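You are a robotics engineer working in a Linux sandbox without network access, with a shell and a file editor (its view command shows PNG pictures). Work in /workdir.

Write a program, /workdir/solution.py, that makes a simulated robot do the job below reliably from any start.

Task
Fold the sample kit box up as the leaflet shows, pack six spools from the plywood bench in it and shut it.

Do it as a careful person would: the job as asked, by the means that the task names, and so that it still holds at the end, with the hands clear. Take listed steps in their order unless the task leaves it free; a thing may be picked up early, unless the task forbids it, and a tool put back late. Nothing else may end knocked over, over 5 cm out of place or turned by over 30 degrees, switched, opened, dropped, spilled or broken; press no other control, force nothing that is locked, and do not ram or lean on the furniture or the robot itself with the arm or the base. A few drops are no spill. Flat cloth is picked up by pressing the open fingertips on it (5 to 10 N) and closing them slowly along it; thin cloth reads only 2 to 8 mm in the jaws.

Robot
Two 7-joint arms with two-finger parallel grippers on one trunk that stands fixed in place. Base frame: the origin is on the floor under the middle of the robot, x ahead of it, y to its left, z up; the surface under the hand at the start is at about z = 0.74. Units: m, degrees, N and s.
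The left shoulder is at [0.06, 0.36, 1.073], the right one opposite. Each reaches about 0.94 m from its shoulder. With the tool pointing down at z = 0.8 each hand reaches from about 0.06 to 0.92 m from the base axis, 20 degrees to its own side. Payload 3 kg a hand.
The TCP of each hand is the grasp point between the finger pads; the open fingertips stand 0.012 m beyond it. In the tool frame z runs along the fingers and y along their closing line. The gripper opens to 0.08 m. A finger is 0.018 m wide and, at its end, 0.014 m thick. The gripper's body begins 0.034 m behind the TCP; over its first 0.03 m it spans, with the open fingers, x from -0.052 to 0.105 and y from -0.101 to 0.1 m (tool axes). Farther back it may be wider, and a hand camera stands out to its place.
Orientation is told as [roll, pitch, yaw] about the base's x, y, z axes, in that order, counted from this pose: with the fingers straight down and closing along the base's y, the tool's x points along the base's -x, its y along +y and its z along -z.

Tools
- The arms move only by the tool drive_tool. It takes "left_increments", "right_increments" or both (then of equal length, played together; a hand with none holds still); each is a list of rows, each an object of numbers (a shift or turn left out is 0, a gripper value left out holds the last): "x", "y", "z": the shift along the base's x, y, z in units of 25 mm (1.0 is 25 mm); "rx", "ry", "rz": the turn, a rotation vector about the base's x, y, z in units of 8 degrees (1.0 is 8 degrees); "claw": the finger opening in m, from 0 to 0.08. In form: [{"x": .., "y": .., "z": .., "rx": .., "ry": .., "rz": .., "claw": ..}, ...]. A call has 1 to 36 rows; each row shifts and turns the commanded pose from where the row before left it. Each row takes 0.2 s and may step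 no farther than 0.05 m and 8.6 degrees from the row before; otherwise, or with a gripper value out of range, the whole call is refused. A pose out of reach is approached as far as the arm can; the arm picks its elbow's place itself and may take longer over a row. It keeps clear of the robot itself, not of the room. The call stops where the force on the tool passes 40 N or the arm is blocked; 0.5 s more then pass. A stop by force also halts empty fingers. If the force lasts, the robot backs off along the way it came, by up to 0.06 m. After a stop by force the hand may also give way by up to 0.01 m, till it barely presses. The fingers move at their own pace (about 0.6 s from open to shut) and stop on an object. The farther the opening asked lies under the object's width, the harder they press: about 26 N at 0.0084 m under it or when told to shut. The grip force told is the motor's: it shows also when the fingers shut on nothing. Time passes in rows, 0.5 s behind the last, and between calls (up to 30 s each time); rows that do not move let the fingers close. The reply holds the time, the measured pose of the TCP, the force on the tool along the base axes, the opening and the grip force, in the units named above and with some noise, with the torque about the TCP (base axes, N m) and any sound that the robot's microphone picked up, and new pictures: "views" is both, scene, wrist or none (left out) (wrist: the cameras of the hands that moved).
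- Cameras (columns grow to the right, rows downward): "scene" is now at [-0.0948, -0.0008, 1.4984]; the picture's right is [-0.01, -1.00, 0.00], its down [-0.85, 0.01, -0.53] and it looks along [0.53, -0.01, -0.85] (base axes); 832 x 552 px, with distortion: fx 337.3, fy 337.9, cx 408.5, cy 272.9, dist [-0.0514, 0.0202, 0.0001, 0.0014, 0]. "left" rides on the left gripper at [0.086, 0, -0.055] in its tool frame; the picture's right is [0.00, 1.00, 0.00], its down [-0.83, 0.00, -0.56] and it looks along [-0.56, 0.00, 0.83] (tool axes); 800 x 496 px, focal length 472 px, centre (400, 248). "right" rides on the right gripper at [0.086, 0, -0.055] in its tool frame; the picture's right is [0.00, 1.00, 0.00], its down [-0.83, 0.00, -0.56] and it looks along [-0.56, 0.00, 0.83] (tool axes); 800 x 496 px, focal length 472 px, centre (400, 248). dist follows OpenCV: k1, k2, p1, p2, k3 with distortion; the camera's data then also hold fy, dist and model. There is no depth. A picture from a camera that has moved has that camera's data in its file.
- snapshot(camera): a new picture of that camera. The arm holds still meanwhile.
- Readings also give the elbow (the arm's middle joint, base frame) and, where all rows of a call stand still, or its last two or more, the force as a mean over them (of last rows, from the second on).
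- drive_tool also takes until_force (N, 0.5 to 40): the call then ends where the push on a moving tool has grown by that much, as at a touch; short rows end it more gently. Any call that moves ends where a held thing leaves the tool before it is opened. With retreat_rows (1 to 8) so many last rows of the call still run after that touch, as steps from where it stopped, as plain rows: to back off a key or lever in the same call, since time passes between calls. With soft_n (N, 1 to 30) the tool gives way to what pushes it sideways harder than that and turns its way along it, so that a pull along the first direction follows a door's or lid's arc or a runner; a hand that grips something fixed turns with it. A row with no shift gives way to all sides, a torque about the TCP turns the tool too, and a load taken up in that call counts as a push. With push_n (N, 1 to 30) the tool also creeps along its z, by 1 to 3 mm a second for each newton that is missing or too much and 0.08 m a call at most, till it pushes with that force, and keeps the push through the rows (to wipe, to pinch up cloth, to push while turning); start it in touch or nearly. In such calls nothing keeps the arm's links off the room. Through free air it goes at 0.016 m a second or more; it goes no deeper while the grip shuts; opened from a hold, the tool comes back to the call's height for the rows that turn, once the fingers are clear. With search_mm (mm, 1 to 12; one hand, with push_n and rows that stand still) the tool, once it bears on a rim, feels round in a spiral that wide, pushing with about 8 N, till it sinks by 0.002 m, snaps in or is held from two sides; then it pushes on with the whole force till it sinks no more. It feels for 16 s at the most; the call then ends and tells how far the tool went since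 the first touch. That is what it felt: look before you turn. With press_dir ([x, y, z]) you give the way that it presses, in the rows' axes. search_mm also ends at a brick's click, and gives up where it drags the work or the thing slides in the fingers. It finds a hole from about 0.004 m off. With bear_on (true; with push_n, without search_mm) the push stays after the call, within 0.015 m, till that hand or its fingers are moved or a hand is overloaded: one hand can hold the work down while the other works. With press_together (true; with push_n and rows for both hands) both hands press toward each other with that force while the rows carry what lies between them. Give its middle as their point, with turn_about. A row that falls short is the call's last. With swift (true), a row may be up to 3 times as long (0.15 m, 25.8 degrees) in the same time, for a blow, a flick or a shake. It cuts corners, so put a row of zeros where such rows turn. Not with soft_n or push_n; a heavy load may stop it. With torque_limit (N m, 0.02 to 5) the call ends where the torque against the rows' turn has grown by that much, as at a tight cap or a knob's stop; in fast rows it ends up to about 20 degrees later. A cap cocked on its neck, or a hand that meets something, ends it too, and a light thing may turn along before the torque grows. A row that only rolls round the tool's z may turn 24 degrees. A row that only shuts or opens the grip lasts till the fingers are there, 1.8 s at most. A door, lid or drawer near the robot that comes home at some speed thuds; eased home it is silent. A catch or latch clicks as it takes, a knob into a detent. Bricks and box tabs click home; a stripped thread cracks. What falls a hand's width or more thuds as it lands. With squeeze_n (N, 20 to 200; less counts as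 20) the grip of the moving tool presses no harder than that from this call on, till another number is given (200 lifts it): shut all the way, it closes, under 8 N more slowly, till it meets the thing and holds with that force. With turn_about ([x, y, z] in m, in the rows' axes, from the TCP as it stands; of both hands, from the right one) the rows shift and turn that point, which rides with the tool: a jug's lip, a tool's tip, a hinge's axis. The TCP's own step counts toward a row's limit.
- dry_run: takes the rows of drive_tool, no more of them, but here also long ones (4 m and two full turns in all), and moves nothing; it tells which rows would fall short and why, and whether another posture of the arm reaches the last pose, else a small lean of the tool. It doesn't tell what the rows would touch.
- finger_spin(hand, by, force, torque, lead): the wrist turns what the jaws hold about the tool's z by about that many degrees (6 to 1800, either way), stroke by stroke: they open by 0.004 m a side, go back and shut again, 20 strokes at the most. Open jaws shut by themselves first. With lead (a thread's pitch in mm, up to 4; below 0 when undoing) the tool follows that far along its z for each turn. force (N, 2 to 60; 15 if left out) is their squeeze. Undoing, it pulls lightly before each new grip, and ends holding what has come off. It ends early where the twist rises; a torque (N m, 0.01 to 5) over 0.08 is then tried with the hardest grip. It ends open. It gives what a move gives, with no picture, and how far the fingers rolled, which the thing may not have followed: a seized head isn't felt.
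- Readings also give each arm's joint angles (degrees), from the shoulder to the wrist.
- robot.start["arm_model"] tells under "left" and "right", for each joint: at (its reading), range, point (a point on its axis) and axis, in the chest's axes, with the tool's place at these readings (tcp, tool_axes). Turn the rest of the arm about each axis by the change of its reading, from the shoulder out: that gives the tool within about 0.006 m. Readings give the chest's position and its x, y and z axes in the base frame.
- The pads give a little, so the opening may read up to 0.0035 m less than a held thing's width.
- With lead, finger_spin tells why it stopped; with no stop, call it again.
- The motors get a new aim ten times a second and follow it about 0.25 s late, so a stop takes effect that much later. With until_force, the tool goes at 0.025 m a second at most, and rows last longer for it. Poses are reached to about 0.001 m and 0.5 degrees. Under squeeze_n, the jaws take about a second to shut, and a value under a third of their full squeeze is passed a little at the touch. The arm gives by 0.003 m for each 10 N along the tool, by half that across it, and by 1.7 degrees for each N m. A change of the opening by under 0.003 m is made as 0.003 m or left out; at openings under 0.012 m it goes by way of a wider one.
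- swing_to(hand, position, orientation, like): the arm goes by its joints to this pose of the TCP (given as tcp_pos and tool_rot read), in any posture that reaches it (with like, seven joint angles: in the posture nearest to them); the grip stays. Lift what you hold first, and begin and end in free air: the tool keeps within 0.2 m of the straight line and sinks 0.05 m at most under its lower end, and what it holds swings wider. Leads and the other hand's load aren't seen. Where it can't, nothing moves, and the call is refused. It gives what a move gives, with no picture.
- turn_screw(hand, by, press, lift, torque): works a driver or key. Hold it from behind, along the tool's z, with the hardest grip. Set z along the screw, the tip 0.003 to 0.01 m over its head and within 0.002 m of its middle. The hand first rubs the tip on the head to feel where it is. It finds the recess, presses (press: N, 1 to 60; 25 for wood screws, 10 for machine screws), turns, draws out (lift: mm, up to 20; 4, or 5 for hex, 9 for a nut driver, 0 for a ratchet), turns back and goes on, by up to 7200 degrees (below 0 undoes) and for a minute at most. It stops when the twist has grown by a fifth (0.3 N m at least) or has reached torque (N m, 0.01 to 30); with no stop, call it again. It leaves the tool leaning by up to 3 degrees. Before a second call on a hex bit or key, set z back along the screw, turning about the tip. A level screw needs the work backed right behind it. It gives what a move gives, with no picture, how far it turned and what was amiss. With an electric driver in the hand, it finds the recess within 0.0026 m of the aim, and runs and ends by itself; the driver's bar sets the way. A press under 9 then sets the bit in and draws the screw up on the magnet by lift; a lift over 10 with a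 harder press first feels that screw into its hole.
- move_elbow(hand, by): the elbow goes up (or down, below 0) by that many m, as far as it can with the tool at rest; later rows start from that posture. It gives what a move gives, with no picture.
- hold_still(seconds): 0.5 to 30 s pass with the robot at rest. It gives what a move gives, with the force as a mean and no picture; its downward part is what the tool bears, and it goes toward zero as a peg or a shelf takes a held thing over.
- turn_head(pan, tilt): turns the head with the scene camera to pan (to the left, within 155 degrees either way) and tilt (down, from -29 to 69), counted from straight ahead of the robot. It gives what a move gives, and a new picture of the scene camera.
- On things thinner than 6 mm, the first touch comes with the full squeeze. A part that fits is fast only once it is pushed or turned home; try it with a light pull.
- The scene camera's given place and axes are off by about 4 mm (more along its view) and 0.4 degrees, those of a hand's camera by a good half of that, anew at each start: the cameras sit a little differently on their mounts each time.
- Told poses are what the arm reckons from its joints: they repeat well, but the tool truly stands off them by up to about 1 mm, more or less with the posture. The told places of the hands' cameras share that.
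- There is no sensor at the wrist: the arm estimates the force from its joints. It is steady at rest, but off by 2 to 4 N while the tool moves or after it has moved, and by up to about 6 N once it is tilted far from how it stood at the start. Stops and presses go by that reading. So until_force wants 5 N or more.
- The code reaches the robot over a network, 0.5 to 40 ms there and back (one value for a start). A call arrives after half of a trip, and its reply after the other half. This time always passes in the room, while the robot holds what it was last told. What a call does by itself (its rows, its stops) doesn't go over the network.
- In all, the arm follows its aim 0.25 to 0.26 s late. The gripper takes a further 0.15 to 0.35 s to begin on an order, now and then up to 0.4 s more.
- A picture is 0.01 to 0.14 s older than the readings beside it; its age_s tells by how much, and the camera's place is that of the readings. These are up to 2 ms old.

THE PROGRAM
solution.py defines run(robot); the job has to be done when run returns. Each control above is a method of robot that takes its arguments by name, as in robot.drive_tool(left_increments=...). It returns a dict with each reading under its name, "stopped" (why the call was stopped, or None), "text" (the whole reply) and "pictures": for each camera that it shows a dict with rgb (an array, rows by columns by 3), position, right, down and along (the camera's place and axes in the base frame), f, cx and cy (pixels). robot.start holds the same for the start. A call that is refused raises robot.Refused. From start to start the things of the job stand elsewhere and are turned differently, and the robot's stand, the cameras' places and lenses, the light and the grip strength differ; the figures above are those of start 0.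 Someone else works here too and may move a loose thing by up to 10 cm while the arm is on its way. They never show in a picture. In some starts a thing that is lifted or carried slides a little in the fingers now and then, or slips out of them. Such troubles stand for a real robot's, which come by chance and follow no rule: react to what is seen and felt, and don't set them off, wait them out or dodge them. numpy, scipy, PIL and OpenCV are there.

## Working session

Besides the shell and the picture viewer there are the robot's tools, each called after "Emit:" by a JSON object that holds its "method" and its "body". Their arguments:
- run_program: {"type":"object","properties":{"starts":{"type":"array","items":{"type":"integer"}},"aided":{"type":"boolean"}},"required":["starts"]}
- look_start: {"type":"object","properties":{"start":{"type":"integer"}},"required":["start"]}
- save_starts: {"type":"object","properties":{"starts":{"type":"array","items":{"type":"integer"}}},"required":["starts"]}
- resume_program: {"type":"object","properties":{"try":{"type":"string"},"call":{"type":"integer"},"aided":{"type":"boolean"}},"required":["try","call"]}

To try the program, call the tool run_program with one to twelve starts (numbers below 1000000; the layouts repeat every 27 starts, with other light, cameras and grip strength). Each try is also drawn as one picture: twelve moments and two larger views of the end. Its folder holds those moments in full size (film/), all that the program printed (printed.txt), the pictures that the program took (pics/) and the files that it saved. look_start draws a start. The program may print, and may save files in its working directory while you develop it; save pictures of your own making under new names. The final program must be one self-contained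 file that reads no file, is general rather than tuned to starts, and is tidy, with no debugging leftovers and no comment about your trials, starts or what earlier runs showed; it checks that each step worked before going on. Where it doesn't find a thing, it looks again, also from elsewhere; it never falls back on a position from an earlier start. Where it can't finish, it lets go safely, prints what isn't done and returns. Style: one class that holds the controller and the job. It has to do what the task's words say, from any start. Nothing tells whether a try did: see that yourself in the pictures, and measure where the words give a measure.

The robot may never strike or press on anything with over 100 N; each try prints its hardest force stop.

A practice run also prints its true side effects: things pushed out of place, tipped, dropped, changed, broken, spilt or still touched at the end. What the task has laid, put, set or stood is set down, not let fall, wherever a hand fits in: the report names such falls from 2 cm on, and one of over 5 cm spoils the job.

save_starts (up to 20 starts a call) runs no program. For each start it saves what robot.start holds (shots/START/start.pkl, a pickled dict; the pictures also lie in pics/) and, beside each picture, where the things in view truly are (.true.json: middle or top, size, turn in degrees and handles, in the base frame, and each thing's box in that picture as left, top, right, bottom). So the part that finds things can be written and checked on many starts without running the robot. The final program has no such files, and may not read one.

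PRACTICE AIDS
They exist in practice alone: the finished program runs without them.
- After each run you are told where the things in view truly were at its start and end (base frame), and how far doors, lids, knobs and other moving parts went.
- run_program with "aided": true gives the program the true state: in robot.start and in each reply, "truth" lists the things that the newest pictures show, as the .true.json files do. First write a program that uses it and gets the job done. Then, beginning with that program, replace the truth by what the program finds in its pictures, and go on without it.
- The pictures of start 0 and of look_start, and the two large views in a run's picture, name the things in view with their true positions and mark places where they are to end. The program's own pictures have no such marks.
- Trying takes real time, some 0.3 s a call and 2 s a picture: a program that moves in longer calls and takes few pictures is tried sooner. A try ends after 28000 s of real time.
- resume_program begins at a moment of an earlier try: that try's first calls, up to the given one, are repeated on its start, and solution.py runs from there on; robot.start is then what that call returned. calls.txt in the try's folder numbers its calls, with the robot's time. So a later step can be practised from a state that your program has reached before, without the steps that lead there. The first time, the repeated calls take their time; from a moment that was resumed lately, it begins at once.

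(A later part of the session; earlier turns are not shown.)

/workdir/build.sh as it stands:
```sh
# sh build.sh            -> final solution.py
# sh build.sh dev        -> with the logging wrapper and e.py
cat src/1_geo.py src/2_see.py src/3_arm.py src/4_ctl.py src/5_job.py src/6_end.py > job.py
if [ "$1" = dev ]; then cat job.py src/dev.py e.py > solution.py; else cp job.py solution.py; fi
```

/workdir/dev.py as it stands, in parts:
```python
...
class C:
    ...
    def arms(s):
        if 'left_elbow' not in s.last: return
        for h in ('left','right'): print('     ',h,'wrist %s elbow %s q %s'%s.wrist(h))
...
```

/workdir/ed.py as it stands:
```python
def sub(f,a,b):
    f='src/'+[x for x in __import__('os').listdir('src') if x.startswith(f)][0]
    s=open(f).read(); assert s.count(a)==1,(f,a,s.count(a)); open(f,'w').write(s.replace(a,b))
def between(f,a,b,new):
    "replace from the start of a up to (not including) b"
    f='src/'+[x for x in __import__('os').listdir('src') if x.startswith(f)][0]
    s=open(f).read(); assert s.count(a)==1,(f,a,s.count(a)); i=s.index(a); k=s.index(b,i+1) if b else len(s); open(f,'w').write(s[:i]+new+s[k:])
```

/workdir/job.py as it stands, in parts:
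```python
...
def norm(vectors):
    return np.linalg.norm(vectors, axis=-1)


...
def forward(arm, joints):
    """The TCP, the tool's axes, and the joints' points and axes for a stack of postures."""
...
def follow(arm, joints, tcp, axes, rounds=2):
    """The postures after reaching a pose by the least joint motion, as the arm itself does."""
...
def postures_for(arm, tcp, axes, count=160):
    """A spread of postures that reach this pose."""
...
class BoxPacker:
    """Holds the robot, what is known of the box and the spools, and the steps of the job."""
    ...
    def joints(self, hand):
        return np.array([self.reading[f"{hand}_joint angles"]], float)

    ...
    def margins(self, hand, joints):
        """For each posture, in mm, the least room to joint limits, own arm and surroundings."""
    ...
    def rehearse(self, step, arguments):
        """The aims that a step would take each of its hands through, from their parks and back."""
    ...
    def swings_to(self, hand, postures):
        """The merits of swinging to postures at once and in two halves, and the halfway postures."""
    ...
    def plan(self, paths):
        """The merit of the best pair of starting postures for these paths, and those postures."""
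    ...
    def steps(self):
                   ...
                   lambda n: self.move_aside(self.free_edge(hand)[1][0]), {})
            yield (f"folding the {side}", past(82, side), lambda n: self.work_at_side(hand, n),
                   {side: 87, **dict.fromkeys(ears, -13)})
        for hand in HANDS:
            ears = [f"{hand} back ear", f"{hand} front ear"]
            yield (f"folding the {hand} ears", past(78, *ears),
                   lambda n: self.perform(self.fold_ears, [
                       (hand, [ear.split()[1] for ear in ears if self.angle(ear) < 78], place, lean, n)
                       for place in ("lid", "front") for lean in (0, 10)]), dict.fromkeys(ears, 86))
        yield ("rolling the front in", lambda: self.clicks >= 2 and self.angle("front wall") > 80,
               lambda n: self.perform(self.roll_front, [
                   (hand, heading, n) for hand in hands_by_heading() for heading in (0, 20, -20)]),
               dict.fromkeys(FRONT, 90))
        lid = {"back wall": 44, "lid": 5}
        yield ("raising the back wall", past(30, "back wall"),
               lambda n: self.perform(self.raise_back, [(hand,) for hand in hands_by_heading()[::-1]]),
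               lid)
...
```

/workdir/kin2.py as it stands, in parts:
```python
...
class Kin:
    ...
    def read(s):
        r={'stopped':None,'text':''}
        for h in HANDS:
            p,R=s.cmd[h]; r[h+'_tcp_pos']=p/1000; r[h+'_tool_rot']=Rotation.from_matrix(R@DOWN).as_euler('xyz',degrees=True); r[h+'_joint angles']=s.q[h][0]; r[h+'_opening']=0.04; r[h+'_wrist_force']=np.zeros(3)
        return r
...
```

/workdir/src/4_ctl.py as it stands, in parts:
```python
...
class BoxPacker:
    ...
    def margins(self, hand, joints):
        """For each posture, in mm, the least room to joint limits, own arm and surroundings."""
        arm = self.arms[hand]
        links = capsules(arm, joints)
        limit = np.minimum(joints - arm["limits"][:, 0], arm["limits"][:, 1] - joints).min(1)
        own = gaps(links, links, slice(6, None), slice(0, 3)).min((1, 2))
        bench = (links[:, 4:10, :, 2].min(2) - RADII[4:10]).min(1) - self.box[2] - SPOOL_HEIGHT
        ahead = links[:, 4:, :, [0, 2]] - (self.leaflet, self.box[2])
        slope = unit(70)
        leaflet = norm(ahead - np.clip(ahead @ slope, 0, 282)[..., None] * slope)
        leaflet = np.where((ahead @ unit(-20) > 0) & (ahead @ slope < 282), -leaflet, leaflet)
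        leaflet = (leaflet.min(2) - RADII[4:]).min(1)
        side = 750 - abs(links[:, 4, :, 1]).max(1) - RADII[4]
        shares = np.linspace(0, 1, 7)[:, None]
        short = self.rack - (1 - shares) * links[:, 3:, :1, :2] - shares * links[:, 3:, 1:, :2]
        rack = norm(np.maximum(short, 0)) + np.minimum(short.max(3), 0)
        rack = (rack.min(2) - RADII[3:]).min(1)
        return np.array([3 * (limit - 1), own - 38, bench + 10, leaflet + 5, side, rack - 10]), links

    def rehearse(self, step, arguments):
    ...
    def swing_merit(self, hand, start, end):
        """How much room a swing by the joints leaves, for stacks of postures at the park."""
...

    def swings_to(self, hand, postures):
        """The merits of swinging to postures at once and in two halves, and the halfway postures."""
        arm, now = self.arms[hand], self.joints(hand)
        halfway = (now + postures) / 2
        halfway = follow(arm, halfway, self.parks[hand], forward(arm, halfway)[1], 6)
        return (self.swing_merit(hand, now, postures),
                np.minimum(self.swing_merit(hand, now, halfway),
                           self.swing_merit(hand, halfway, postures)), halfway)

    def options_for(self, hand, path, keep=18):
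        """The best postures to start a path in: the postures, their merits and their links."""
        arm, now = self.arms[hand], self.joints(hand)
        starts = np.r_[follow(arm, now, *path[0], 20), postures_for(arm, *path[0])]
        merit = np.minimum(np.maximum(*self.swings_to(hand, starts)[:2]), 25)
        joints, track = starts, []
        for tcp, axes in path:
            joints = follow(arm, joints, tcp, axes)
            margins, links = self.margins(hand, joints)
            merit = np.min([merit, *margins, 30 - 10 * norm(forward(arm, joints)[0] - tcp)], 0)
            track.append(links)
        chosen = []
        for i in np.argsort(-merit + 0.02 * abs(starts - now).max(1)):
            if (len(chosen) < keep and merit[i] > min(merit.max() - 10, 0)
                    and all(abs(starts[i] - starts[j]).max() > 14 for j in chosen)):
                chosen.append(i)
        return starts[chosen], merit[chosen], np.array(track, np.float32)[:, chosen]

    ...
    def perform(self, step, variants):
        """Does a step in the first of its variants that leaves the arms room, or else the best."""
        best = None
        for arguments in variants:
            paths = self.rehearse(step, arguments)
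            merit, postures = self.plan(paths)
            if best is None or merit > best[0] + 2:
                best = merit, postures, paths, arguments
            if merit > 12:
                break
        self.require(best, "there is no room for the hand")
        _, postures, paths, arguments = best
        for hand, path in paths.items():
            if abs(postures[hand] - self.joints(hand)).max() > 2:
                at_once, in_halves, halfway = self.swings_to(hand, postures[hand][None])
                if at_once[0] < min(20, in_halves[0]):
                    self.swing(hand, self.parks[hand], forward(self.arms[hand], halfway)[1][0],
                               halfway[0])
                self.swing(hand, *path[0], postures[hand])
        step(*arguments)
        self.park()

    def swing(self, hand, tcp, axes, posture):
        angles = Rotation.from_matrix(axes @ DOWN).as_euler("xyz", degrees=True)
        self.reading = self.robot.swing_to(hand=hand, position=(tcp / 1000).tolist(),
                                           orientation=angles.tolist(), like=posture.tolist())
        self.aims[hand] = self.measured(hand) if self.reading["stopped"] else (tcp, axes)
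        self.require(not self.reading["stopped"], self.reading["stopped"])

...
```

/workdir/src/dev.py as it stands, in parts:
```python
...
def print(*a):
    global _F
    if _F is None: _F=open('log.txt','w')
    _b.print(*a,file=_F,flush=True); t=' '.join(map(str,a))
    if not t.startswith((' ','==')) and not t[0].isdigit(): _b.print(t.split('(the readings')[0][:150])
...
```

```bash
cd /workdir && cat > rp.py <<'E'
"replay of the planning at a saved state: rp.py RUN CALL"
import sys,pickle
from job import *
np.set_printoptions(suppress=True,linewidth=220,precision=0)
class R:
    class Refused(Exception): pass
def load(run,call):
    st=pickle.load(open('runs/%s/state_%d.pkl'%(run,call),'rb')); L=pickle.load(open('runs/%s/log.pkl'%run,'rb'))
    r=R(); r.start=st['start']; j=BoxPacker(r); j.__dict__.update({k:v for k,v in st.items() if k!='start'})
    j.reading=[d for n,name,k,d in L if n<=call and name!='snapshot'][-1]; return j
def explain(j,step,a):
    paths=j.rehearse(step,a); m,post=j.plan(paths); print(a,'merit',round(m))
    for h,path in paths.items():
        print(' ',h,'now',j.joints(h)[0],'->',post[h],'swing',[x.round() for x in j.swings_to(h,post[h][None])[:2]])
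        S=postures_for(j.arms[h],*path[0]); q=S; M=np.full((7,len(S)),99.)
        for p,Rr in path:
            q=follow(j.arms[h],q,p,Rr); M=np.minimum(M,np.r_[j.margins(h,q)[0],[30-10*norm(forward(j.arms[h],q)[0]-p)]])
        sw=np.maximum(*j.swings_to(h,S)[:2]); shown=[]
        for i in np.argsort(-M.min(0)):
            if len(shown)<5 and all(abs(S[i]-S[k]).max()>25 for k in shown): shown.append(i); print('     ',S[i],M[:,i],'swing %.0f'%sw[i])
E
python3 - <<'E'
from rp import *
j=load('052_start11',98)
for lean in (0,10): explain(j,j.fold_ears,('right',['back','front'],'lid',lean,0))
E
```

```text
('right', ['back', 'front'], 'lid', 0, 0) merit -39
  left now [ 137.   27. -113.  143.   42.   52.  -85.] -> [ 130.   36. -109.  143.   55.   58.  -94.] swing [array([56.]), array([55.])]
      [ 114.   77. -106.  140.   81.   94. -106.] [30. 99. 63. 71. 99. 99. 30.] swing 66
      [ -62.  -64.   75.  141.   74.   82. -104.] [66. 99. 63. 71. 99. 99. 30.] swing -51
      [ 124.   48. -106.  142.   64.   68. -100.] [93. 99. 63. 71. 99. 99. 30.] swing 58
      [ 23. -12.   1. 147.  16.  39. -67.] [78. 99. 63. 71. 99. 73. 30.] swing -2
      [ 48. -13. -24. 147.   8.  38. -61.] [77. 99. 63. 71. 99. 68. 30.] swing -1
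  right now [ 73. -49. -71. 146. -43.  63. -68.] -> [ 32. -19. -30. 150. -13.  48.   1.] swing [array([74.]), array([59.])]
      [  97.   82. -108.  143.   71.   94.  -59.] [-10.   7.  95.  99.  99.  99.  30.] swing -4
      [ 51. -25. -49. 149. -25.  51.  10.] [-15.  35.  95.  99.  99.  99.  -6.] swing 63
      [-79. -70.  72. 144.  64.  84. -56.] [-26.   8.  95.  99.  99.  99.  30.] swing 34
      [ 109.   52. -109.  146.   53.   69.  -48.] [-35.  -2.  95.  99.  99.  99.   8.] swing 14
      [-20. -18.  23. 150.  10.  47. -16.] [ -1. -54.  92.  99.  99.  99. -52.] swing 61
('right', ['back', 'front'], 'lid', 10, 0) merit -24
  left now [ 137.   27. -113.  143.   42.   52.  -85.] -> [ 130.   36. -109.  143.   55.   58.  -94.] swing [array([56.]), array([55.])]
      [ 114.   77. -106.  140.   81.   94. -106.] [30. 99. 63. 71. 99. 99. 30.] swing 66
      [ -62.  -64.   75.  141.   74.   82. -104.] [66. 99. 63. 71. 99. 99. 30.] swing -51
      [ 124.   48. -106.  142.   64.   68. -100.] [93. 99. 63. 71. 99. 99. 30.] swing 58
      [ 23. -12.   1. 147.  16.  39. -67.] [78. 99. 63. 71. 99. 73. 30.] swing -2
      [ 48. -13. -24. 147.   8.  38. -61.] [77. 99. 63. 71. 99. 68. 30.] swing -1
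  right now [ 73. -49. -71. 146. -43.  63. -68.] -> [ 17. -18. -14. 150.  -6.  47.  -4.] swing [array([82.]), array([60.])]
      [ 17. -18. -14. 150.  -6.  47.  -4.] [ 5. 30. 93. 99. 99. 99. 24.] swing 82
      [-62. -38.  64. 148.  40.  58. -39.] [ 3. 25. 93. 99. 99. 99. 12.] swing 56
      [ 43. -22. -41. 150. -19.  49.   6.] [ 3. 73. 93. 99. 99. 99. 30.] swing 68
      [ 121.   34. -119.  148.   37.   56.  -36.] [ 3. 38. 93. 99. 99. 99. 22.] swing 1
      [ -9. -17.  12. 150.   5.  47. -12.] [ 10. -11.  93.  99.  99.  99.  22.] swing 60
```

```bash
cd /workdir && python3 - <<'E'
from ed import *
between('4','''    def swings_to(self''','''    def options_for(''','''    def routes_to(self, hand, postures):
        """Ways to swing to each posture in one, two and four legs: their merits and their stops."""
        arm, routes = self.arms[hand], []
        stops = np.array([self.joints(hand).repeat(len(postures), 0), postures])
        while True:
            legs = list(zip(stops, stops[1:]))
            routes.append((np.min([self.swing_merit(hand, *leg) for leg in legs], 0), stops[1:]))
            if len(legs) == 4:
                return routes
            halfway = [(start + end) / 2 for start, end in legs]
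            halfway = [follow(arm, q, self.parks[hand], forward(arm, q)[1], 6) for q in halfway]
            stops = np.insert(stops, range(1, len(stops)), halfway, 0)

''')
sub('4','''np.minimum(np.maximum(*self.swings_to(hand, starts)[:2]), 25)''','''np.max([merit for merit, _ in self.routes_to(hand, starts)], 0).clip(max=25)''')
between('4','''                at_once, in_halves, halfway =''','''                self.swing(hand, *path[0]''','''                _, stops = max(self.routes_to(hand, postures[hand][None]),
                               key=lambda route: min(route[0][0], 20))
                for stop in stops[:-1]:
                    self.swing(hand, self.parks[hand], forward(self.arms[hand], stop)[1][0], stop[0])
''')
s=open('rp.py').read().replace("[x.round() for x in j.swings_to(h,post[h][None])[:2]]","[x[0].round() for x in j.routes_to(h,post[h][None])]").replace("np.maximum(*j.swings_to(h,S)[:2])","np.max([x[0] for x in j.routes_to(h,S)],0)"); open('rp.py','w').write(s)
E
sh build.sh dev; python3 - <<'E'
from rp import *
import time
j=load('052_start11',98)
explain(j,j.fold_ears,('right',['back','front'],'lid',10,0))
for ends in (['back','front'],['back'],['front']):
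  for place in ('lid','front'):
    for lean in (0,10,20):
        t=time.time(); print(ends,place,lean,round(j.plan(j.rehearse(j.fold_ears,('right',ends,place,lean,0)))[0]),'%.1fs'%(time.time()-t))
E
```

```text
('right', ['back', 'front'], 'lid', 10, 0) merit 5
  left now [ 137.   27. -113.  143.   42.   52.  -85.] -> [ 23. -12.   1. 147.  16.  39. -67.] swing [array([-61.]), array([-2.]), array([29.])]
      [ 114.   77. -106.  140.   81.   94. -106.] [30. 99. 63. 71. 99. 99. 30.] swing 66
      [ -62.  -64.   75.  141.   74.   82. -104.] [66. 99. 63. 71. 99. 99. 30.] swing -3
      [ 124.   48. -106.  142.   64.   68. -100.] [93. 99. 63. 71. 99. 99. 30.] swing 58
      [ 23. -12.   1. 147.  16.  39. -67.] [78. 99. 63. 71. 99. 73. 30.] swing 29
      [ 48. -13. -24. 147.   8.  38. -61.] [77. 99. 63. 71. 99. 68. 30.] swing 26
  right now [ 73. -49. -71. 146. -43.  63. -68.] -> [ 17. -18. -14. 150.  -6.  47.  -4.] swing [array([82.]), array([60.]), array([56.])]
      [ 17. -18. -14. 150.  -6.  47.  -4.] [ 5. 30. 93. 99. 99. 99. 24.] swing 82
      [-62. -38.  64. 148.  40.  58. -39.] [ 3. 25. 93. 99. 99. 99. 12.] swing 56
      [ 43. -22. -41. 150. -19.  49.   6.] [ 3. 73. 93. 99. 99. 99. 30.] swing 68
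      [ 121.   34. -119.  148.   37.   56.  -36.] [ 3. 38. 93. 99. 99. 99. 22.] swing 36
      [ -9. -17.  12. 150.   5.  47. -12.] [ 10. -11.  93.  99.  99.  99.  22.] swing 60
['back', 'front'] lid 0 -10 1.6s
['back', 'front'] lid 10 5 1.6s
['back', 'front'] lid 20 23 1.6s
['back', 'front'] front 0 -45 1.6s
['back', 'front'] front 10 -35 1.7s
['back', 'front'] front 20 -6 1.7s
['back'] lid 0 25 1.2s
['back'] lid 10 25 1.2s
['back'] lid 20 25 1.1s
['back'] front 0 25 1.2s
['back'] front 10 25 1.2s
['back'] front 20 25 1.2s
['front'] lid 0 -15 0.8s
['front'] lid 10 7 0.9s
['front'] lid 20 23 1.1s
['front'] front 0 -44 1.1s
['front'] front 10 -35 1.1s
['front'] front 20 -5 1.1s
```

```bash
cd /workdir && python3 - <<'E'
from ed import *
sub('6','for lean in (0, 10)]','for lean in (0, 10, 15)]')
sub('4','''        return np.array([3 * (limit - 1), own - 38, bench + 10, leaflet + 5, side, rack - 10]), links''','''        return np.array([3 * (limit - 1), own - 38, bench + 10, leaflet + 5, side,
                         np.minimum(rack, 3 * rack) - 10]), links''')
E
sh build.sh dev; export OMP_NUM_THREADS=1; timeout 500 python3 kin2.py 11 12 | cut -c1-170
```

```text
== fold_side 4 [15. 15. 15. 15.]
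== face_box 32 [25. 25. 25. 25. 25. 25. 25. 25. 25. 25. 25. 25. 25. 25.]
== fold_ears 4 [12. 25. 25. 25.]
    12 #11 rlid,0,0,:-7 rlid,10,0,:4 rlid,15,0,:12 5.3s | l reach 30 @3% d50 | r q4 12 @54% d68 | arms 40 @30% 9/10
== roll_front 2 [18. 18.]
== raise_back 2 [25. 25.]
== fold_wing 4 [18. 25. 25. 25.]
== fold_flap 2 [18. 25.]
== move_spool 12 [21. 22. 23. 25. 25. 25. 25. 25. 25. 25. 25. 25.]
== shut_lid 2 [12. 12.]
    12 #12 l:12 1.2s | l reach 30 @18% d5 | r q4 14 @10% d100 | arms 12 @45% 9/11
    12 #11 r:12 1.5s | l rack 18 @88% d112 | r reach 30 @73% d32 | arms 12 @46% 11/9
```

Emit:
{"method": "run_program", "body": {"starts": [0,1,2,4,5,6,7,8,9,11,12,13], "aided": true}}

```text
start 0: the program ran to its end; ended at 800 s after 457 calls; force stops 2, the hardest at 40 N; side effects: none; picture: runs/053_start0/film.png
truly, at the start (base frame, m): sample kit box middle [0.395, -0.022, 0.741], turned -84.0 degrees; spool middle [0.489, 0.175, 0.752], turned -54.0 degrees; sample kit box inside top [0.397, -0.022, 0.743], turned -84.0 degrees; spool middle [0.514, -0.206, 0.752], turned 40.0 degrees; spool middle [0.347, -0.218, 0.752], turned -11.0 degrees; spool middle [0.319, 0.225, 0.752], turned -96.0 degrees; spool middle [0.241, 0.185, 0.752], turned -72.0 degrees; spool middle [0.353, -0.297, 0.752], turned 38.0 degrees; sample kit box left lid wing middle [0.568, 0.102, 0.741], turned to 0.0 degrees (shut 90.0, open 0.0); sample kit box left back ear middle [0.476, 0.102, 0.741], turned to 0.0 degrees (shut 90.0, open 0.0); sample kit box right lid wing middle [0.589, -0.109, 0.741], turned to 0.0 degrees (shut 90.0, open 0.0); sample kit box right back ear middle [0.499, -0.128, 0.741], turned to 0.0 degrees (shut 90.0, open 0.0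); sample kit box left side middle [0.383, 0.093, 0.741], turned to 0.0 degrees (shut 90.0, open 0.0); sample kit box lid middle [0.576, -0.004, 0.741], turned to 0.0 degrees (shut 90.0, open 0.0); sample kit box back wall middle [0.488, -0.013, 0.741], turned to -0.0 degrees (shut 90.0, open 0.0); sample kit box right side middle [0.407, -0.137, 0.741], turned to 0.0 degrees (shut 90.0, open 0.0)
truly, at the end (base frame, m): sample kit box middle [0.383, -0.02, 0.741], turned -78.0 degrees; spool middle [0.371, -0.075, 0.755], turned -11.0 degrees; sample kit box inside top [0.385, -0.019, 0.743], turned -78.0 degrees; spool middle [0.514, -0.206, 0.752], turned 40.0 degrees; spool middle [0.241, 0.185, 0.752], turned -72.0 degrees; spool middle [0.319, 0.225, 0.752], turned -96.0 degrees; spool middle [0.353, -0.297, 0.752], turned 38.0 degrees; spool middle [0.517, 0.085, 0.752], turned -57.0 degrees; sample kit box left lid wing middle [0.514, 0.1, 0.821], turned to 85.1 degrees (shut 90.0, open 0.0); sample kit box right lid wing middle [0.55, -0.074, 0.821], turned to 101.0 degrees (shut 90.0, open 0.0); sample kit box lid flap middle [0.589, 0.022, 0.863], turned to 60.5 degrees (shut 90.0, open 0.0); sample kit box left back ear middle [0.437, 0.063, 0.763], turned to 86.1 degrees (shut 90.0, open 0.0); sample kit box right side middle [0.402, -0.112, 0.763], turned to 88.9 degrees (shut 90.0, open 0.0); sample kit box lid middle [0.54, 0.012, 0.806], turned to 2.0 degrees (shut 90.0, open 0.0); sample kit box left side middle [0.364, 0.073, 0.763], turned to 88.9 degrees (shut 90.0, open 0.0); sample kit box right back ear middle [0.465, -0.074, 0.763], turned to 86.5 degrees (shut 90.0, open 0.0)
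truly, parts that move: sample kit box left lid wing turns from 90 (shut) to 0 (open) degrees: 0 at the start, -0.1 to 150.3 on the way, 85.1 at the end; sample kit box left back ear turns from 90 (shut) to 0 (open) degrees: 0 at the start, -31.3 to 149.2 on the way, 86.1 at the end; sample kit box right lid wing turns from 90 (shut) to 0 (open) degrees: 0 at the start, 0 to 172 on the way, 101 at the end; sample kit box right back ear turns from 90 (shut) to 0 (open) degrees: 0 at the start, -12.8 to 150 on the way, 86.5 at the end; sample kit box left side turns from 90 (shut) to 0 (open) degrees: 0 at the start, 0 to 147.3 on the way, 88.9 at the end; sample kit box lid turns from 90 (shut) to 0 (open) degrees: 0 at the start, -1.3 to 11.2 on the way, 2 at the end; sample kit box back wall turns from 90 (shut) to 0 (open) degrees: -0 at the start, -2.6 to 90.6 on the way, 35 at the end; sample kit box right side turns from 90 (shut) to 0 (open) degrees: 0 at the start, 0 to 146.5 on the way, 88.9 at the end
packing spool 2: the spool is not in the grip
packing spool 2: the spool is not where it was
packing spool 2: the spool is not where it was
packing spool 2: the spool is not where it was
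packing spool 2: the spool is not where it was
packing spool 2: the spool is not where it was
packing spool 2: the spool is not where it was
packing spool 2: the spool is not where it was
Not done: packing spool 2, and all that follows it.
end call 457 t800 cpu70

start 1: the program ran to its end; ended at 770 s after 438 calls; force stops 0; side effects: none; picture: runs/053_start1/film.png
truly, at the start (base frame, m): sample kit box middle [0.498, 0.046, 0.741], turned -83.0 degrees; spool middle [0.398, 0.243, 0.752], turned -67.0 degrees; sample kit box inside top [0.499, 0.047, 0.743], turned -83.0 degrees; spool middle [0.402, -0.183, 0.752], turned 2.0 degrees; spool middle [0.659, 0.255, 0.752], turned -61.0 degrees; spool middle [0.699, -0.166, 0.752], turned 63.0 degrees; spool middle [0.486, -0.29, 0.752], turned -14.0 degrees; spool middle [0.577, 0.323, 0.752], turned -65.0 degrees; sample kit box left back ear middle [0.576, 0.172, 0.741], turned to 0.0 degrees (shut 90.0, open 0.0); sample kit box left side middle [0.484, 0.161, 0.741], turned to 0.0 degrees (shut 90.0, open 0.0); sample kit box left lid wing middle [0.668, 0.173, 0.741], turned to 0.0 degrees (shut 90.0, open 0.0); sample kit box right side middle [0.511, -0.069, 0.741], turned to 0.0 degrees (shut 90.0, open 0.0); sample kit box back wall middle [0.59, 0.057, 0.741], turned to -0.0 degrees (shut 90.0, open 0.0); sample kit box left front ear middle [0.389, 0.15, 0.741], turned to -0.0 degrees (shut 90.0, open 0.0); sample kit box right front ear middle [0.416, -0.08, 0.741], turned to -0.0 degrees (shut 90.0, open 0.0); sample kit box lid middle [0.678, 0.068, 0.741], turned to -0.0 degrees (shut 90.0, open 0.0)
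truly, at the end (base frame, m): sample kit box middle [0.493, 0.056, 0.741], turned -83.0 degrees; sample kit box inside top [0.495, 0.056, 0.743], turned -83.0 degrees; sample kit box right side middle [0.505, -0.038, 0.763], turned to 89.7 degrees (shut 90.0, open 0.0); sample kit box left side middle [0.482, 0.149, 0.763], turned to 89.7 degrees (shut 90.0, open 0.0); sample kit box right lid wing middle [0.51, -0.033, 0.765], turned to 87.5 degrees (shut 90.0, open 0.0); sample kit box left lid wing middle [0.487, 0.145, 0.765], turned to 89.2 degrees (shut 90.0, open 0.0); sample kit box wall top middle [0.425, 0.047, 0.785], turned to 85.5 degrees (shut 90.0, open 0.0); sample kit box lid middle [0.5, 0.056, 0.781], turned to 95.6 degrees (shut 90.0, open 0.0); sample kit box inner wall middle [0.429, 0.047, 0.764], turned to 93.5 degrees (shut 90.0, open 0.0); sample kit box front wall middle [0.422, 0.047, 0.763], turned to 89.3 degrees (shut 90.0, open 0.0); sample kit box lid flap middle [0.434, 0.048, 0.761], turned to 83.9 degrees (shut 90.0, open 0.0); sample kit box back wall middle [0.566, 0.065, 0.763], turned to 87.2 degrees (shut 90.0, open 0.0)
truly, parts that move: sample kit box left back ear turns from 90 (shut) to 0 (open) degrees: 0 at the start, -16.8 to 148.5 on the way, 89.3 at the end; sample kit box left side turns from 90 (shut) to 0 (open) degrees: 0 at the start, 0 to 148.3 on the way, 89.7 at the end; sample kit box left lid wing turns from 90 (shut) to 0 (open) degrees: 0 at the start, 0 to 154.1 on the way, 89.2 at the end; sample kit box right side turns from 90 (shut) to 0 (open) degrees: 0 at the start, 0 to 146.5 on the way, 89.7 at the end; sample kit box back wall turns from 90 (shut) to 0 (open) degrees: -0 at the start, -1.3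 to 90.6 on the way, 87.2 at the end; sample kit box left front ear turns from 90 (shut) to 0 (open) degrees: -0 at the start, -35.8 to 149.2 on the way, 89.5 at the end; sample kit box right front ear turns from 90 (shut) to 0 (open) degrees: -0 at the start, -27.9 to 149.9 on the way, 89.5 at the end; sample kit box lid turns from 90 (shut) to 0 (open) degrees: -0 at the start, -0.4 to 95.6 on the way, 95.6 at the end
The box is folded, packed and shut.
end call 438 t770 cpu69

start 2: the program ran to its end; ended at 907 s after 505 calls; force stops 1, the hardest at 45 N; side effects: none; picture: runs/053_start2/film.png
truly, at the start (base frame, m): sample kit box middle [0.486, -0.128, 0.741], turned -74.0 degrees; spool middle [0.405, 0.046, 0.752], turned -55.0 degrees; sample kit box inside top [0.488, -0.128, 0.743], turned -74.0 degrees; spool middle [0.599, -0.39, 0.752], turned 5.0 degrees; spool middle [0.465, -0.332, 0.752], turned 2.0 degrees; spool middle [0.395, -0.403, 0.752], turned -10.0 degrees; spool middle [0.484, 0.163, 0.752], turned -40.0 degrees; spool middle [0.57, 0.106, 0.752], turned -58.0 degrees; sample kit box right front ear middle [0.427, -0.266, 0.741], turned to -0.0 degrees (shut 90.0, open 0.0); sample kit box right side middle [0.519, -0.239, 0.741], turned to 0.0 degrees (shut 90.0, open 0.0); sample kit box right back ear middle [0.608, -0.213, 0.741], turned to 0.0 degrees (shut 90.0, open 0.0); sample kit box front wall middle [0.397, -0.155, 0.741], turned to -0.0 degrees (shut 90.0, open 0.0); sample kit box left back ear middle [0.543, 0.008, 0.741], turned to 0.0 degrees (shut 90.0, open 0.0); sample kit box wall top middle [0.373, -0.161, 0.741], turned to -0.0 degrees (shut 90.0, open 0.0); sample kit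 box left side middle [0.454, -0.017, 0.741], turned to 0.0 degrees (shut 90.0, open 0.0); sample kit box inner wall middle [0.35, -0.168, 0.741], turned to -0.0 degrees (shut 90.0, open 0.0)
truly, at the end (base frame, m): sample kit box middle [0.483, -0.138, 0.741], turned -75.0 degrees; sample kit box inside top [0.485, -0.137, 0.743], turned -75.0 degrees; sample kit box left lid wing middle [0.464, -0.049, 0.766], turned to 87.4 degrees (shut 90.0, open 0.0); sample kit box right side middle [0.508, -0.229, 0.763], turned to 89.5 degrees (shut 90.0, open 0.0); sample kit box left side middle [0.459, -0.047, 0.763], turned to 89.5 degrees (shut 90.0, open 0.0); sample kit box right lid wing middle [0.51, -0.22, 0.766], turned to 101.0 degrees (shut 90.0, open 0.0); sample kit box wall top middle [0.417, -0.155, 0.785], turned to 80.6 degrees (shut 90.0, open 0.0); sample kit box lid middle [0.49, -0.136, 0.782], turned to 94.3 degrees (shut 90.0, open 0.0); sample kit box inner wall middle [0.421, -0.154, 0.764], turned to 98.3 degrees (shut 90.0, open 0.0); sample kit box front wall middle [0.414, -0.156, 0.763], turned to 89.4 degrees (shut 90.0, open 0.0); sample kit box back wall middle [0.553, -0.119, 0.763], turned to 87.8 degrees (shut 90.0, open 0.0); sample kit box lid flap middle [0.425, -0.153, 0.762], turned to 85.4 degrees (shut 90.0, open 0.0)
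truly, parts that move: sample kit box right front ear turns from 90 (shut) to 0 (open) degrees: -0 at the start, -27.9 to 149.4 on the way, 89.5 at the end; sample kit box right side turns from 90 (shut) to 0 (open) degrees: 0 at the start, 0 to 146.3 on the way, 89.5 at the end; sample kit box right back ear turns from 90 (shut) to 0 (open) degrees: 0 at the start, -27.9 to 149.8 on the way, 86.4 at the end; sample kit box front wall turns from 90 (shut) to 0 (open) degrees: -0 at the start, -0 to 91 on the way, 89.4 at the end; sample kit box left back ear turns from 90 (shut) to 0 (open) degrees: 0 at the start, -12.9 to 150.4 on the way, 90 at the end; sample kit box wall top turns from 90 (shut) to 0 (open) degrees: -0 at the start, -0 to 96.7 on the way, 80.6 at the end; sample kit box left side turns from 90 (shut) to 0 (open) degrees: 0 at the start, 0 to 146.5 on the way, 89.5 at the end; sample kit box inner wall turns from 90 (shut) to 0 (open) degrees: -0 at the start, -0 to 110 on the way, 98.3 at the end
rolling the front in: a pose was out of reach
While backing off: a pose was out of reach
shutting the lid: stopped in row 29 (right hand): the force on the tool passed its limit at 45 N 
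The box is folded, packed and shut.
end call 505 t907 cpu79

start 4: the program ran to its end; ended at 655 s after 344 calls; force stops 1, the hardest at 40 N; side effects: none; picture: runs/053_start4/film.png
truly, at the start (base frame, m): sample kit box middle [0.399, -0.04, 0.741], turned -86.0 degrees; spool middle [0.512, 0.244, 0.752], turned -30.0 degrees; sample kit box inside top [0.401, -0.04, 0.743], turned -86.0 degrees; spool middle [0.46, 0.159, 0.752], turned -42.0 degrees; spool middle [0.263, -0.266, 0.752], turned -1.0 degrees; spool middle [0.289, 0.189, 0.752], turned -67.0 degrees; spool middle [0.325, -0.345, 0.752], turned -8.0 degrees; spool middle [0.396, -0.277, 0.752], turned 7.0 degrees; sample kit box left lid wing middle [0.576, 0.078, 0.741], turned to 0.0 degrees (shut 90.0, open 0.0); sample kit box left back ear middle [0.484, 0.082, 0.741], turned to 0.0 degrees (shut 90.0, open 0.0); box leaflet middle [0.782, -0.044, 0.873], turned -90.0 degrees; sample kit box lid middle [0.58, -0.028, 0.741], turned to 0.0 degrees (shut 90.0, open 0.0); sample kit box lid flap middle [0.664, -0.022, 0.741], turned to 0.0 degrees (shut 90.0, open 0.0); sample kit box back wall middle [0.492, -0.034, 0.741], turned to -0.0 degrees (shut 90.0, open 0.0); sample kit box right back ear middle [0.5, -0.149, 0.741], turned to 0.0 degrees (shut 90.0, open 0.0); sample kit box left side middle [0.392, 0.076, 0.741], turned to 0.0 degrees (shut 90.0, open 0.0)
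truly, at the end (base frame, m): sample kit box middle [0.387, -0.052, 0.741], turned -90.0 degrees; spool middle [0.512, 0.244, 0.752], turned -30.0 degrees; sample kit box inside top [0.388, -0.052, 0.743], turned -90.0 degrees; spool middle [0.46, 0.159, 0.752], turned -42.0 degrees; spool middle [0.263, -0.266, 0.752], turned -1.0 degrees; spool middle [0.289, 0.189, 0.752], turned -67.0 degrees; spool middle [0.325, -0.345, 0.752], turned -8.0 degrees; spool middle [0.396, -0.277, 0.752], turned 7.0 degrees; sample kit box right lid wing middle [0.531, -0.142, 0.828], turned to 92.8 degrees (shut 90.0, open 0.0); sample kit box left lid wing middle [0.543, 0.052, 0.817], turned to 1.2 degrees (shut 90.0, open 0.0); sample kit box right side middle [0.386, -0.147, 0.763], turned to 89.1 degrees (shut 90.0, open 0.0); sample kit box right back ear middle [0.456, -0.123, 0.763], turned to 86.0 degrees (shut 90.0, open 0.0); sample kit box left side middle [0.387, 0.042, 0.763], turned to 89.6 degrees (shut 90.0, open 0.0); sample kit box left back ear middle [0.457, 0.017, 0.763], turned to 86.5 degrees (shut 90.0, open 0.0); sample kit box lid flap middle [0.586, -0.054, 0.876], turned to 58.9 degrees (shut 90.0, open 0.0); sample kit box lid middle [0.54, -0.054, 0.815], turned to -0.2 degrees (shut 90.0, open 0.0)
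truly, parts that move: sample kit box left lid wing turns from 90 (shut) to 0 (open) degrees: 0 at the start, -0.2 to 6.3 on the way, 1.2 at the end; sample kit box left back ear turns from 90 (shut) to 0 (open) degrees: 0 at the start, -32.9 to 149.8 on the way, 86.5 at the end; sample kit box lid turns from 90 (shut) to 0 (open) degrees: 0 at the start, -1.8 to 8.1 on the way, -0.2 at the end; sample kit box lid flap turns from 90 (shut) to 0 (open) degrees: 0 at the start, 0 to 104.5 on the way, 58.9 at the end; sample kit box back wall turns from 90 (shut) to 0 (open) degrees: -0 at the start, -1.9 to 90.6 on the way, 41.9 at the end; sample kit box right back ear turns from 90 (shut) to 0 (open) degrees: 0 at the start, -39 to 149 on the way, 86 at the end; sample kit box left side turns from 90 (shut) to 0 (open) degrees: 0 at the start, 0 to 147.7 on the way, 89.6 at the end; sample kit box right side turns from 90 (shut) to 0 (open) degrees: 0 at the start, 0 to 149.1 on the way, 89.1 at the end
Not done: folding a wing of the lid, and all that follows it.
end call 344 t655 cpu50

start 5: the program ran to its end; ended at 647 s after 345 calls; force stops 3, the hardest at 40 N; side effects: none; picture: runs/053_start5/film.png
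truly, at the start (base frame, m): sample kit box middle [0.418, 0.0, 0.741], turned -70.0 degrees; spool middle [0.502, -0.192, 0.752], turned 44.0 degrees; sample kit box inside top [0.42, 0.0, 0.743], turned -70.0 degrees; spool middle [0.331, -0.187, 0.752], turned 3.0 degrees; spool middle [0.509, 0.251, 0.752], turned -78.0 degrees; spool middle [0.419, 0.307, 0.752], turned -28.0 degrees; spool middle [0.409, -0.194, 0.752], turned 4.0 degrees; spool middle [0.349, 0.224, 0.752], turned -112.0 degrees; sample kit box left lid wing middle [0.556, 0.162, 0.741], turned to 0.0 degrees (shut 90.0, open 0.0); sample kit box left back ear middle [0.466, 0.14, 0.741], turned to 0.0 degrees (shut 90.0, open 0.0); sample kit box lid middle [0.589, 0.061, 0.741], turned to 0.0 degrees (shut 90.0, open 0.0); sample kit box lid flap middle [0.668, 0.09, 0.741], turned to 0.0 degrees (shut 90.0, open 0.0); sample kit box right back ear middle [0.545, -0.077, 0.741], turned to 0.0 degrees (shut 90.0, open 0.0); sample kit box back wall middle [0.506, 0.031, 0.741], turned to -0.0 degrees (shut 90.0, open 0.0); sample kit box left side middle [0.379, 0.108, 0.741], turned to 0.0 degrees (shut 90.0, open 0.0); sample kit box right side middle [0.458, -0.109, 0.741], turned to 0.0 degrees (shut 90.0, open 0.0)
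truly, at the end (base frame, m): sample kit box middle [0.285, -0.078, 0.741], turned -118.0 degrees; spool middle [0.502, -0.192, 0.752], turned 44.0 degrees; sample kit box inside top [0.287, -0.079, 0.743], turned -118.0 degrees; spool middle [0.307, -0.222, 0.752], turned 36.0 degrees; spool middle [0.509, 0.251, 0.752], turned -78.0 degrees; spool middle [0.419, 0.307, 0.752], turned -28.0 degrees; spool middle [0.409, -0.194, 0.752], turned 4.0 degrees; spool middle [0.349, 0.224, 0.752], turned -112.0 degrees; sample kit box lid flap middle [0.452, -0.167, 0.894], turned to -0.7 degrees (shut 90.0, open 0.0); sample kit box right lid wing middle [0.359, -0.216, 0.837], turned to 100.1 degrees (shut 90.0, open 0.0); sample kit box lid middle [0.409, -0.145, 0.826], turned to 11.2 degrees (shut 90.0, open 0.0); sample kit box left lid wing middle [0.448, -0.053, 0.835], turned to 52.2 degrees (shut 90.0, open 0.0); sample kit box left side middle [0.33, 0.005, 0.763], turned to 88.8 degrees (shut 90.0, open 0.0); sample kit box right back ear middle [0.314, -0.173, 0.763], turned to 85.7 degrees (shut 90.0, open 0.0); sample kit box left back ear middle [0.38, -0.049, 0.763], turned to 85.9 degrees (shut 90.0, open 0.0); sample kit box back wall middle [0.362, -0.119, 0.757], turned to 43.8 degrees (shut 90.0, open 0.0)
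truly, parts that move: sample kit box left lid wing turns from 90 (shut) to 0 (open) degrees: 0 at the start, 0 to 91.4 on the way, 52.2 at the end; sample kit box left back ear turns from 90 (shut) to 0 (open) degrees: 0 at the start, -12.8 to 148.9 on the way, 85.9 at the end; sample kit box lid turns from 90 (shut) to 0 (open) degrees: 0 at the start, -0.4 to 27.6 on the way, 11.2 at the end; sample kit box lid flap turns from 90 (shut) to 0 (open) degrees: 0 at the start, -0.7 to 0.1 on the way, -0.7 at the end; sample kit box right back ear turns from 90 (shut) to 0 (open) degrees: 0 at the start, -38.5 to 148.5 on the way, 85.7 at the end; sample kit box back wall turns from 90 (shut) to 0 (open) degrees: -0 at the start, -1.3 to 90.6 on the way, 43.8 at the end; sample kit box left side turns from 90 (shut) to 0 (open) degrees: 0 at the start, 0 to 146.4 on the way, 88.8 at the end; sample kit box right side turns from 90 (shut) to 0 (open) degrees: 0 at the start, 0 to 149 on the way, 88.8 at the end
folding a wing of the lid: stopped in row 12 (left hand): the force on the tool passed its limit at 40 N 
folding a wing of the lid: stopped in row 2 (right hand): the held thing left the tool; the commanded pose is now the measured one
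folding a wing of the lid: stopped in row 4 (right hand): the force on the tool passed its limit at 40 N 
folding the flap: the lid is not in the grip
folding the flap: the lid is not in the grip
folding the flap: the lid is not in the grip
folding the flap: the lid is not in the grip
Not done: folding the flap, and all that follows it.
end call 345 t647 cpu49

start 6: the program ran to its end; ended at 938 s after 519 calls; force stops 3, the hardest at 40 N; side effects: none; picture: runs/053_start6/film.png
truly, at the start (base frame, m): sample kit box middle [0.375, 0.012, 0.741], turned -75.0 degrees; spool middle [0.268, 0.187, 0.752], turned -70.0 degrees; sample kit box inside top [0.376, 0.012, 0.743], turned -75.0 degrees; spool middle [0.361, 0.208, 0.752], turned -94.0 degrees; spool middle [0.519, -0.243, 0.752], turned 64.0 degrees; spool middle [0.441, -0.331, 0.752], turned 44.0 degrees; spool middle [0.443, 0.193, 0.752], turned -44.0 degrees; spool middle [0.265, -0.224, 0.752], turned -49.0 degrees; sample kit box left lid wing middle [0.525, 0.161, 0.741], turned to 0.0 degrees (shut 90.0, open 0.0); sample kit box lid flap middle [0.631, 0.08, 0.741], turned to 0.0 degrees (shut 90.0, open 0.0); sample kit box right back ear middle [0.494, -0.076, 0.741], turned to 0.0 degrees (shut 90.0, open 0.0); sample kit box lid middle [0.55, 0.058, 0.741], turned to 0.0 degrees (shut 90.0, open 0.0); sample kit box right lid wing middle [0.58, -0.043, 0.741], turned to 0.0 degrees (shut 90.0, open 0.0); box leaflet middle [0.789, -0.03, 0.873], turned -90.0 degrees; sample kit box left back ear middle [0.435, 0.147, 0.741], turned to 0.0 degrees (shut 90.0, open 0.0); sample kit box right side middle [0.405, -0.1, 0.741], turned to 0.0 degrees (shut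 90.0, open 0.0)
truly, at the end (base frame, m): sample kit box middle [0.361, 0.04, 0.741], turned -53.0 degrees; spool middle [0.352, 0.096, 0.755], turned -14.0 degrees; sample kit box inside top [0.362, 0.041, 0.743], turned -53.0 degrees; spool middle [0.311, 0.068, 0.755], turned -35.0 degrees; spool middle [0.369, -0.017, 0.755], turned -30.0 degrees; spool middle [0.411, 0.013, 0.755], turned 21.0 degrees; spool middle [0.34, 0.027, 0.755], turned 63.0 degrees; spool middle [0.381, 0.056, 0.755], turned 90.0 degrees; sample kit box left lid wing middle [0.438, 0.21, 0.808], turned to 85.9 degrees (shut 90.0, open 0.0); sample kit box lid flap middle [0.543, 0.176, 0.84], turned to 63.2 degrees (shut 90.0, open 0.0); sample kit box lid middle [0.496, 0.141, 0.792], turned to -1.3 degrees (shut 90.0, open 0.0); sample kit box left back ear middle [0.375, 0.137, 0.763], turned to 86.1 degrees (shut 90.0, open 0.0); sample kit box right side middle [0.417, -0.036, 0.763], turned to 89.1 degrees (shut 90.0, open 0.0); sample kit box right lid wing middle [0.548, 0.063, 0.808], turned to 78.5 degrees (shut 90.0, open 0.0); sample kit box back wall middle [0.433, 0.094, 0.752], turned to 28.5 degrees (shut 90.0, open 0.0); sample kit box right back ear middle [0.459, 0.026, 0.763], turned to 85.4 degrees (shut 90.0, open 0.0)
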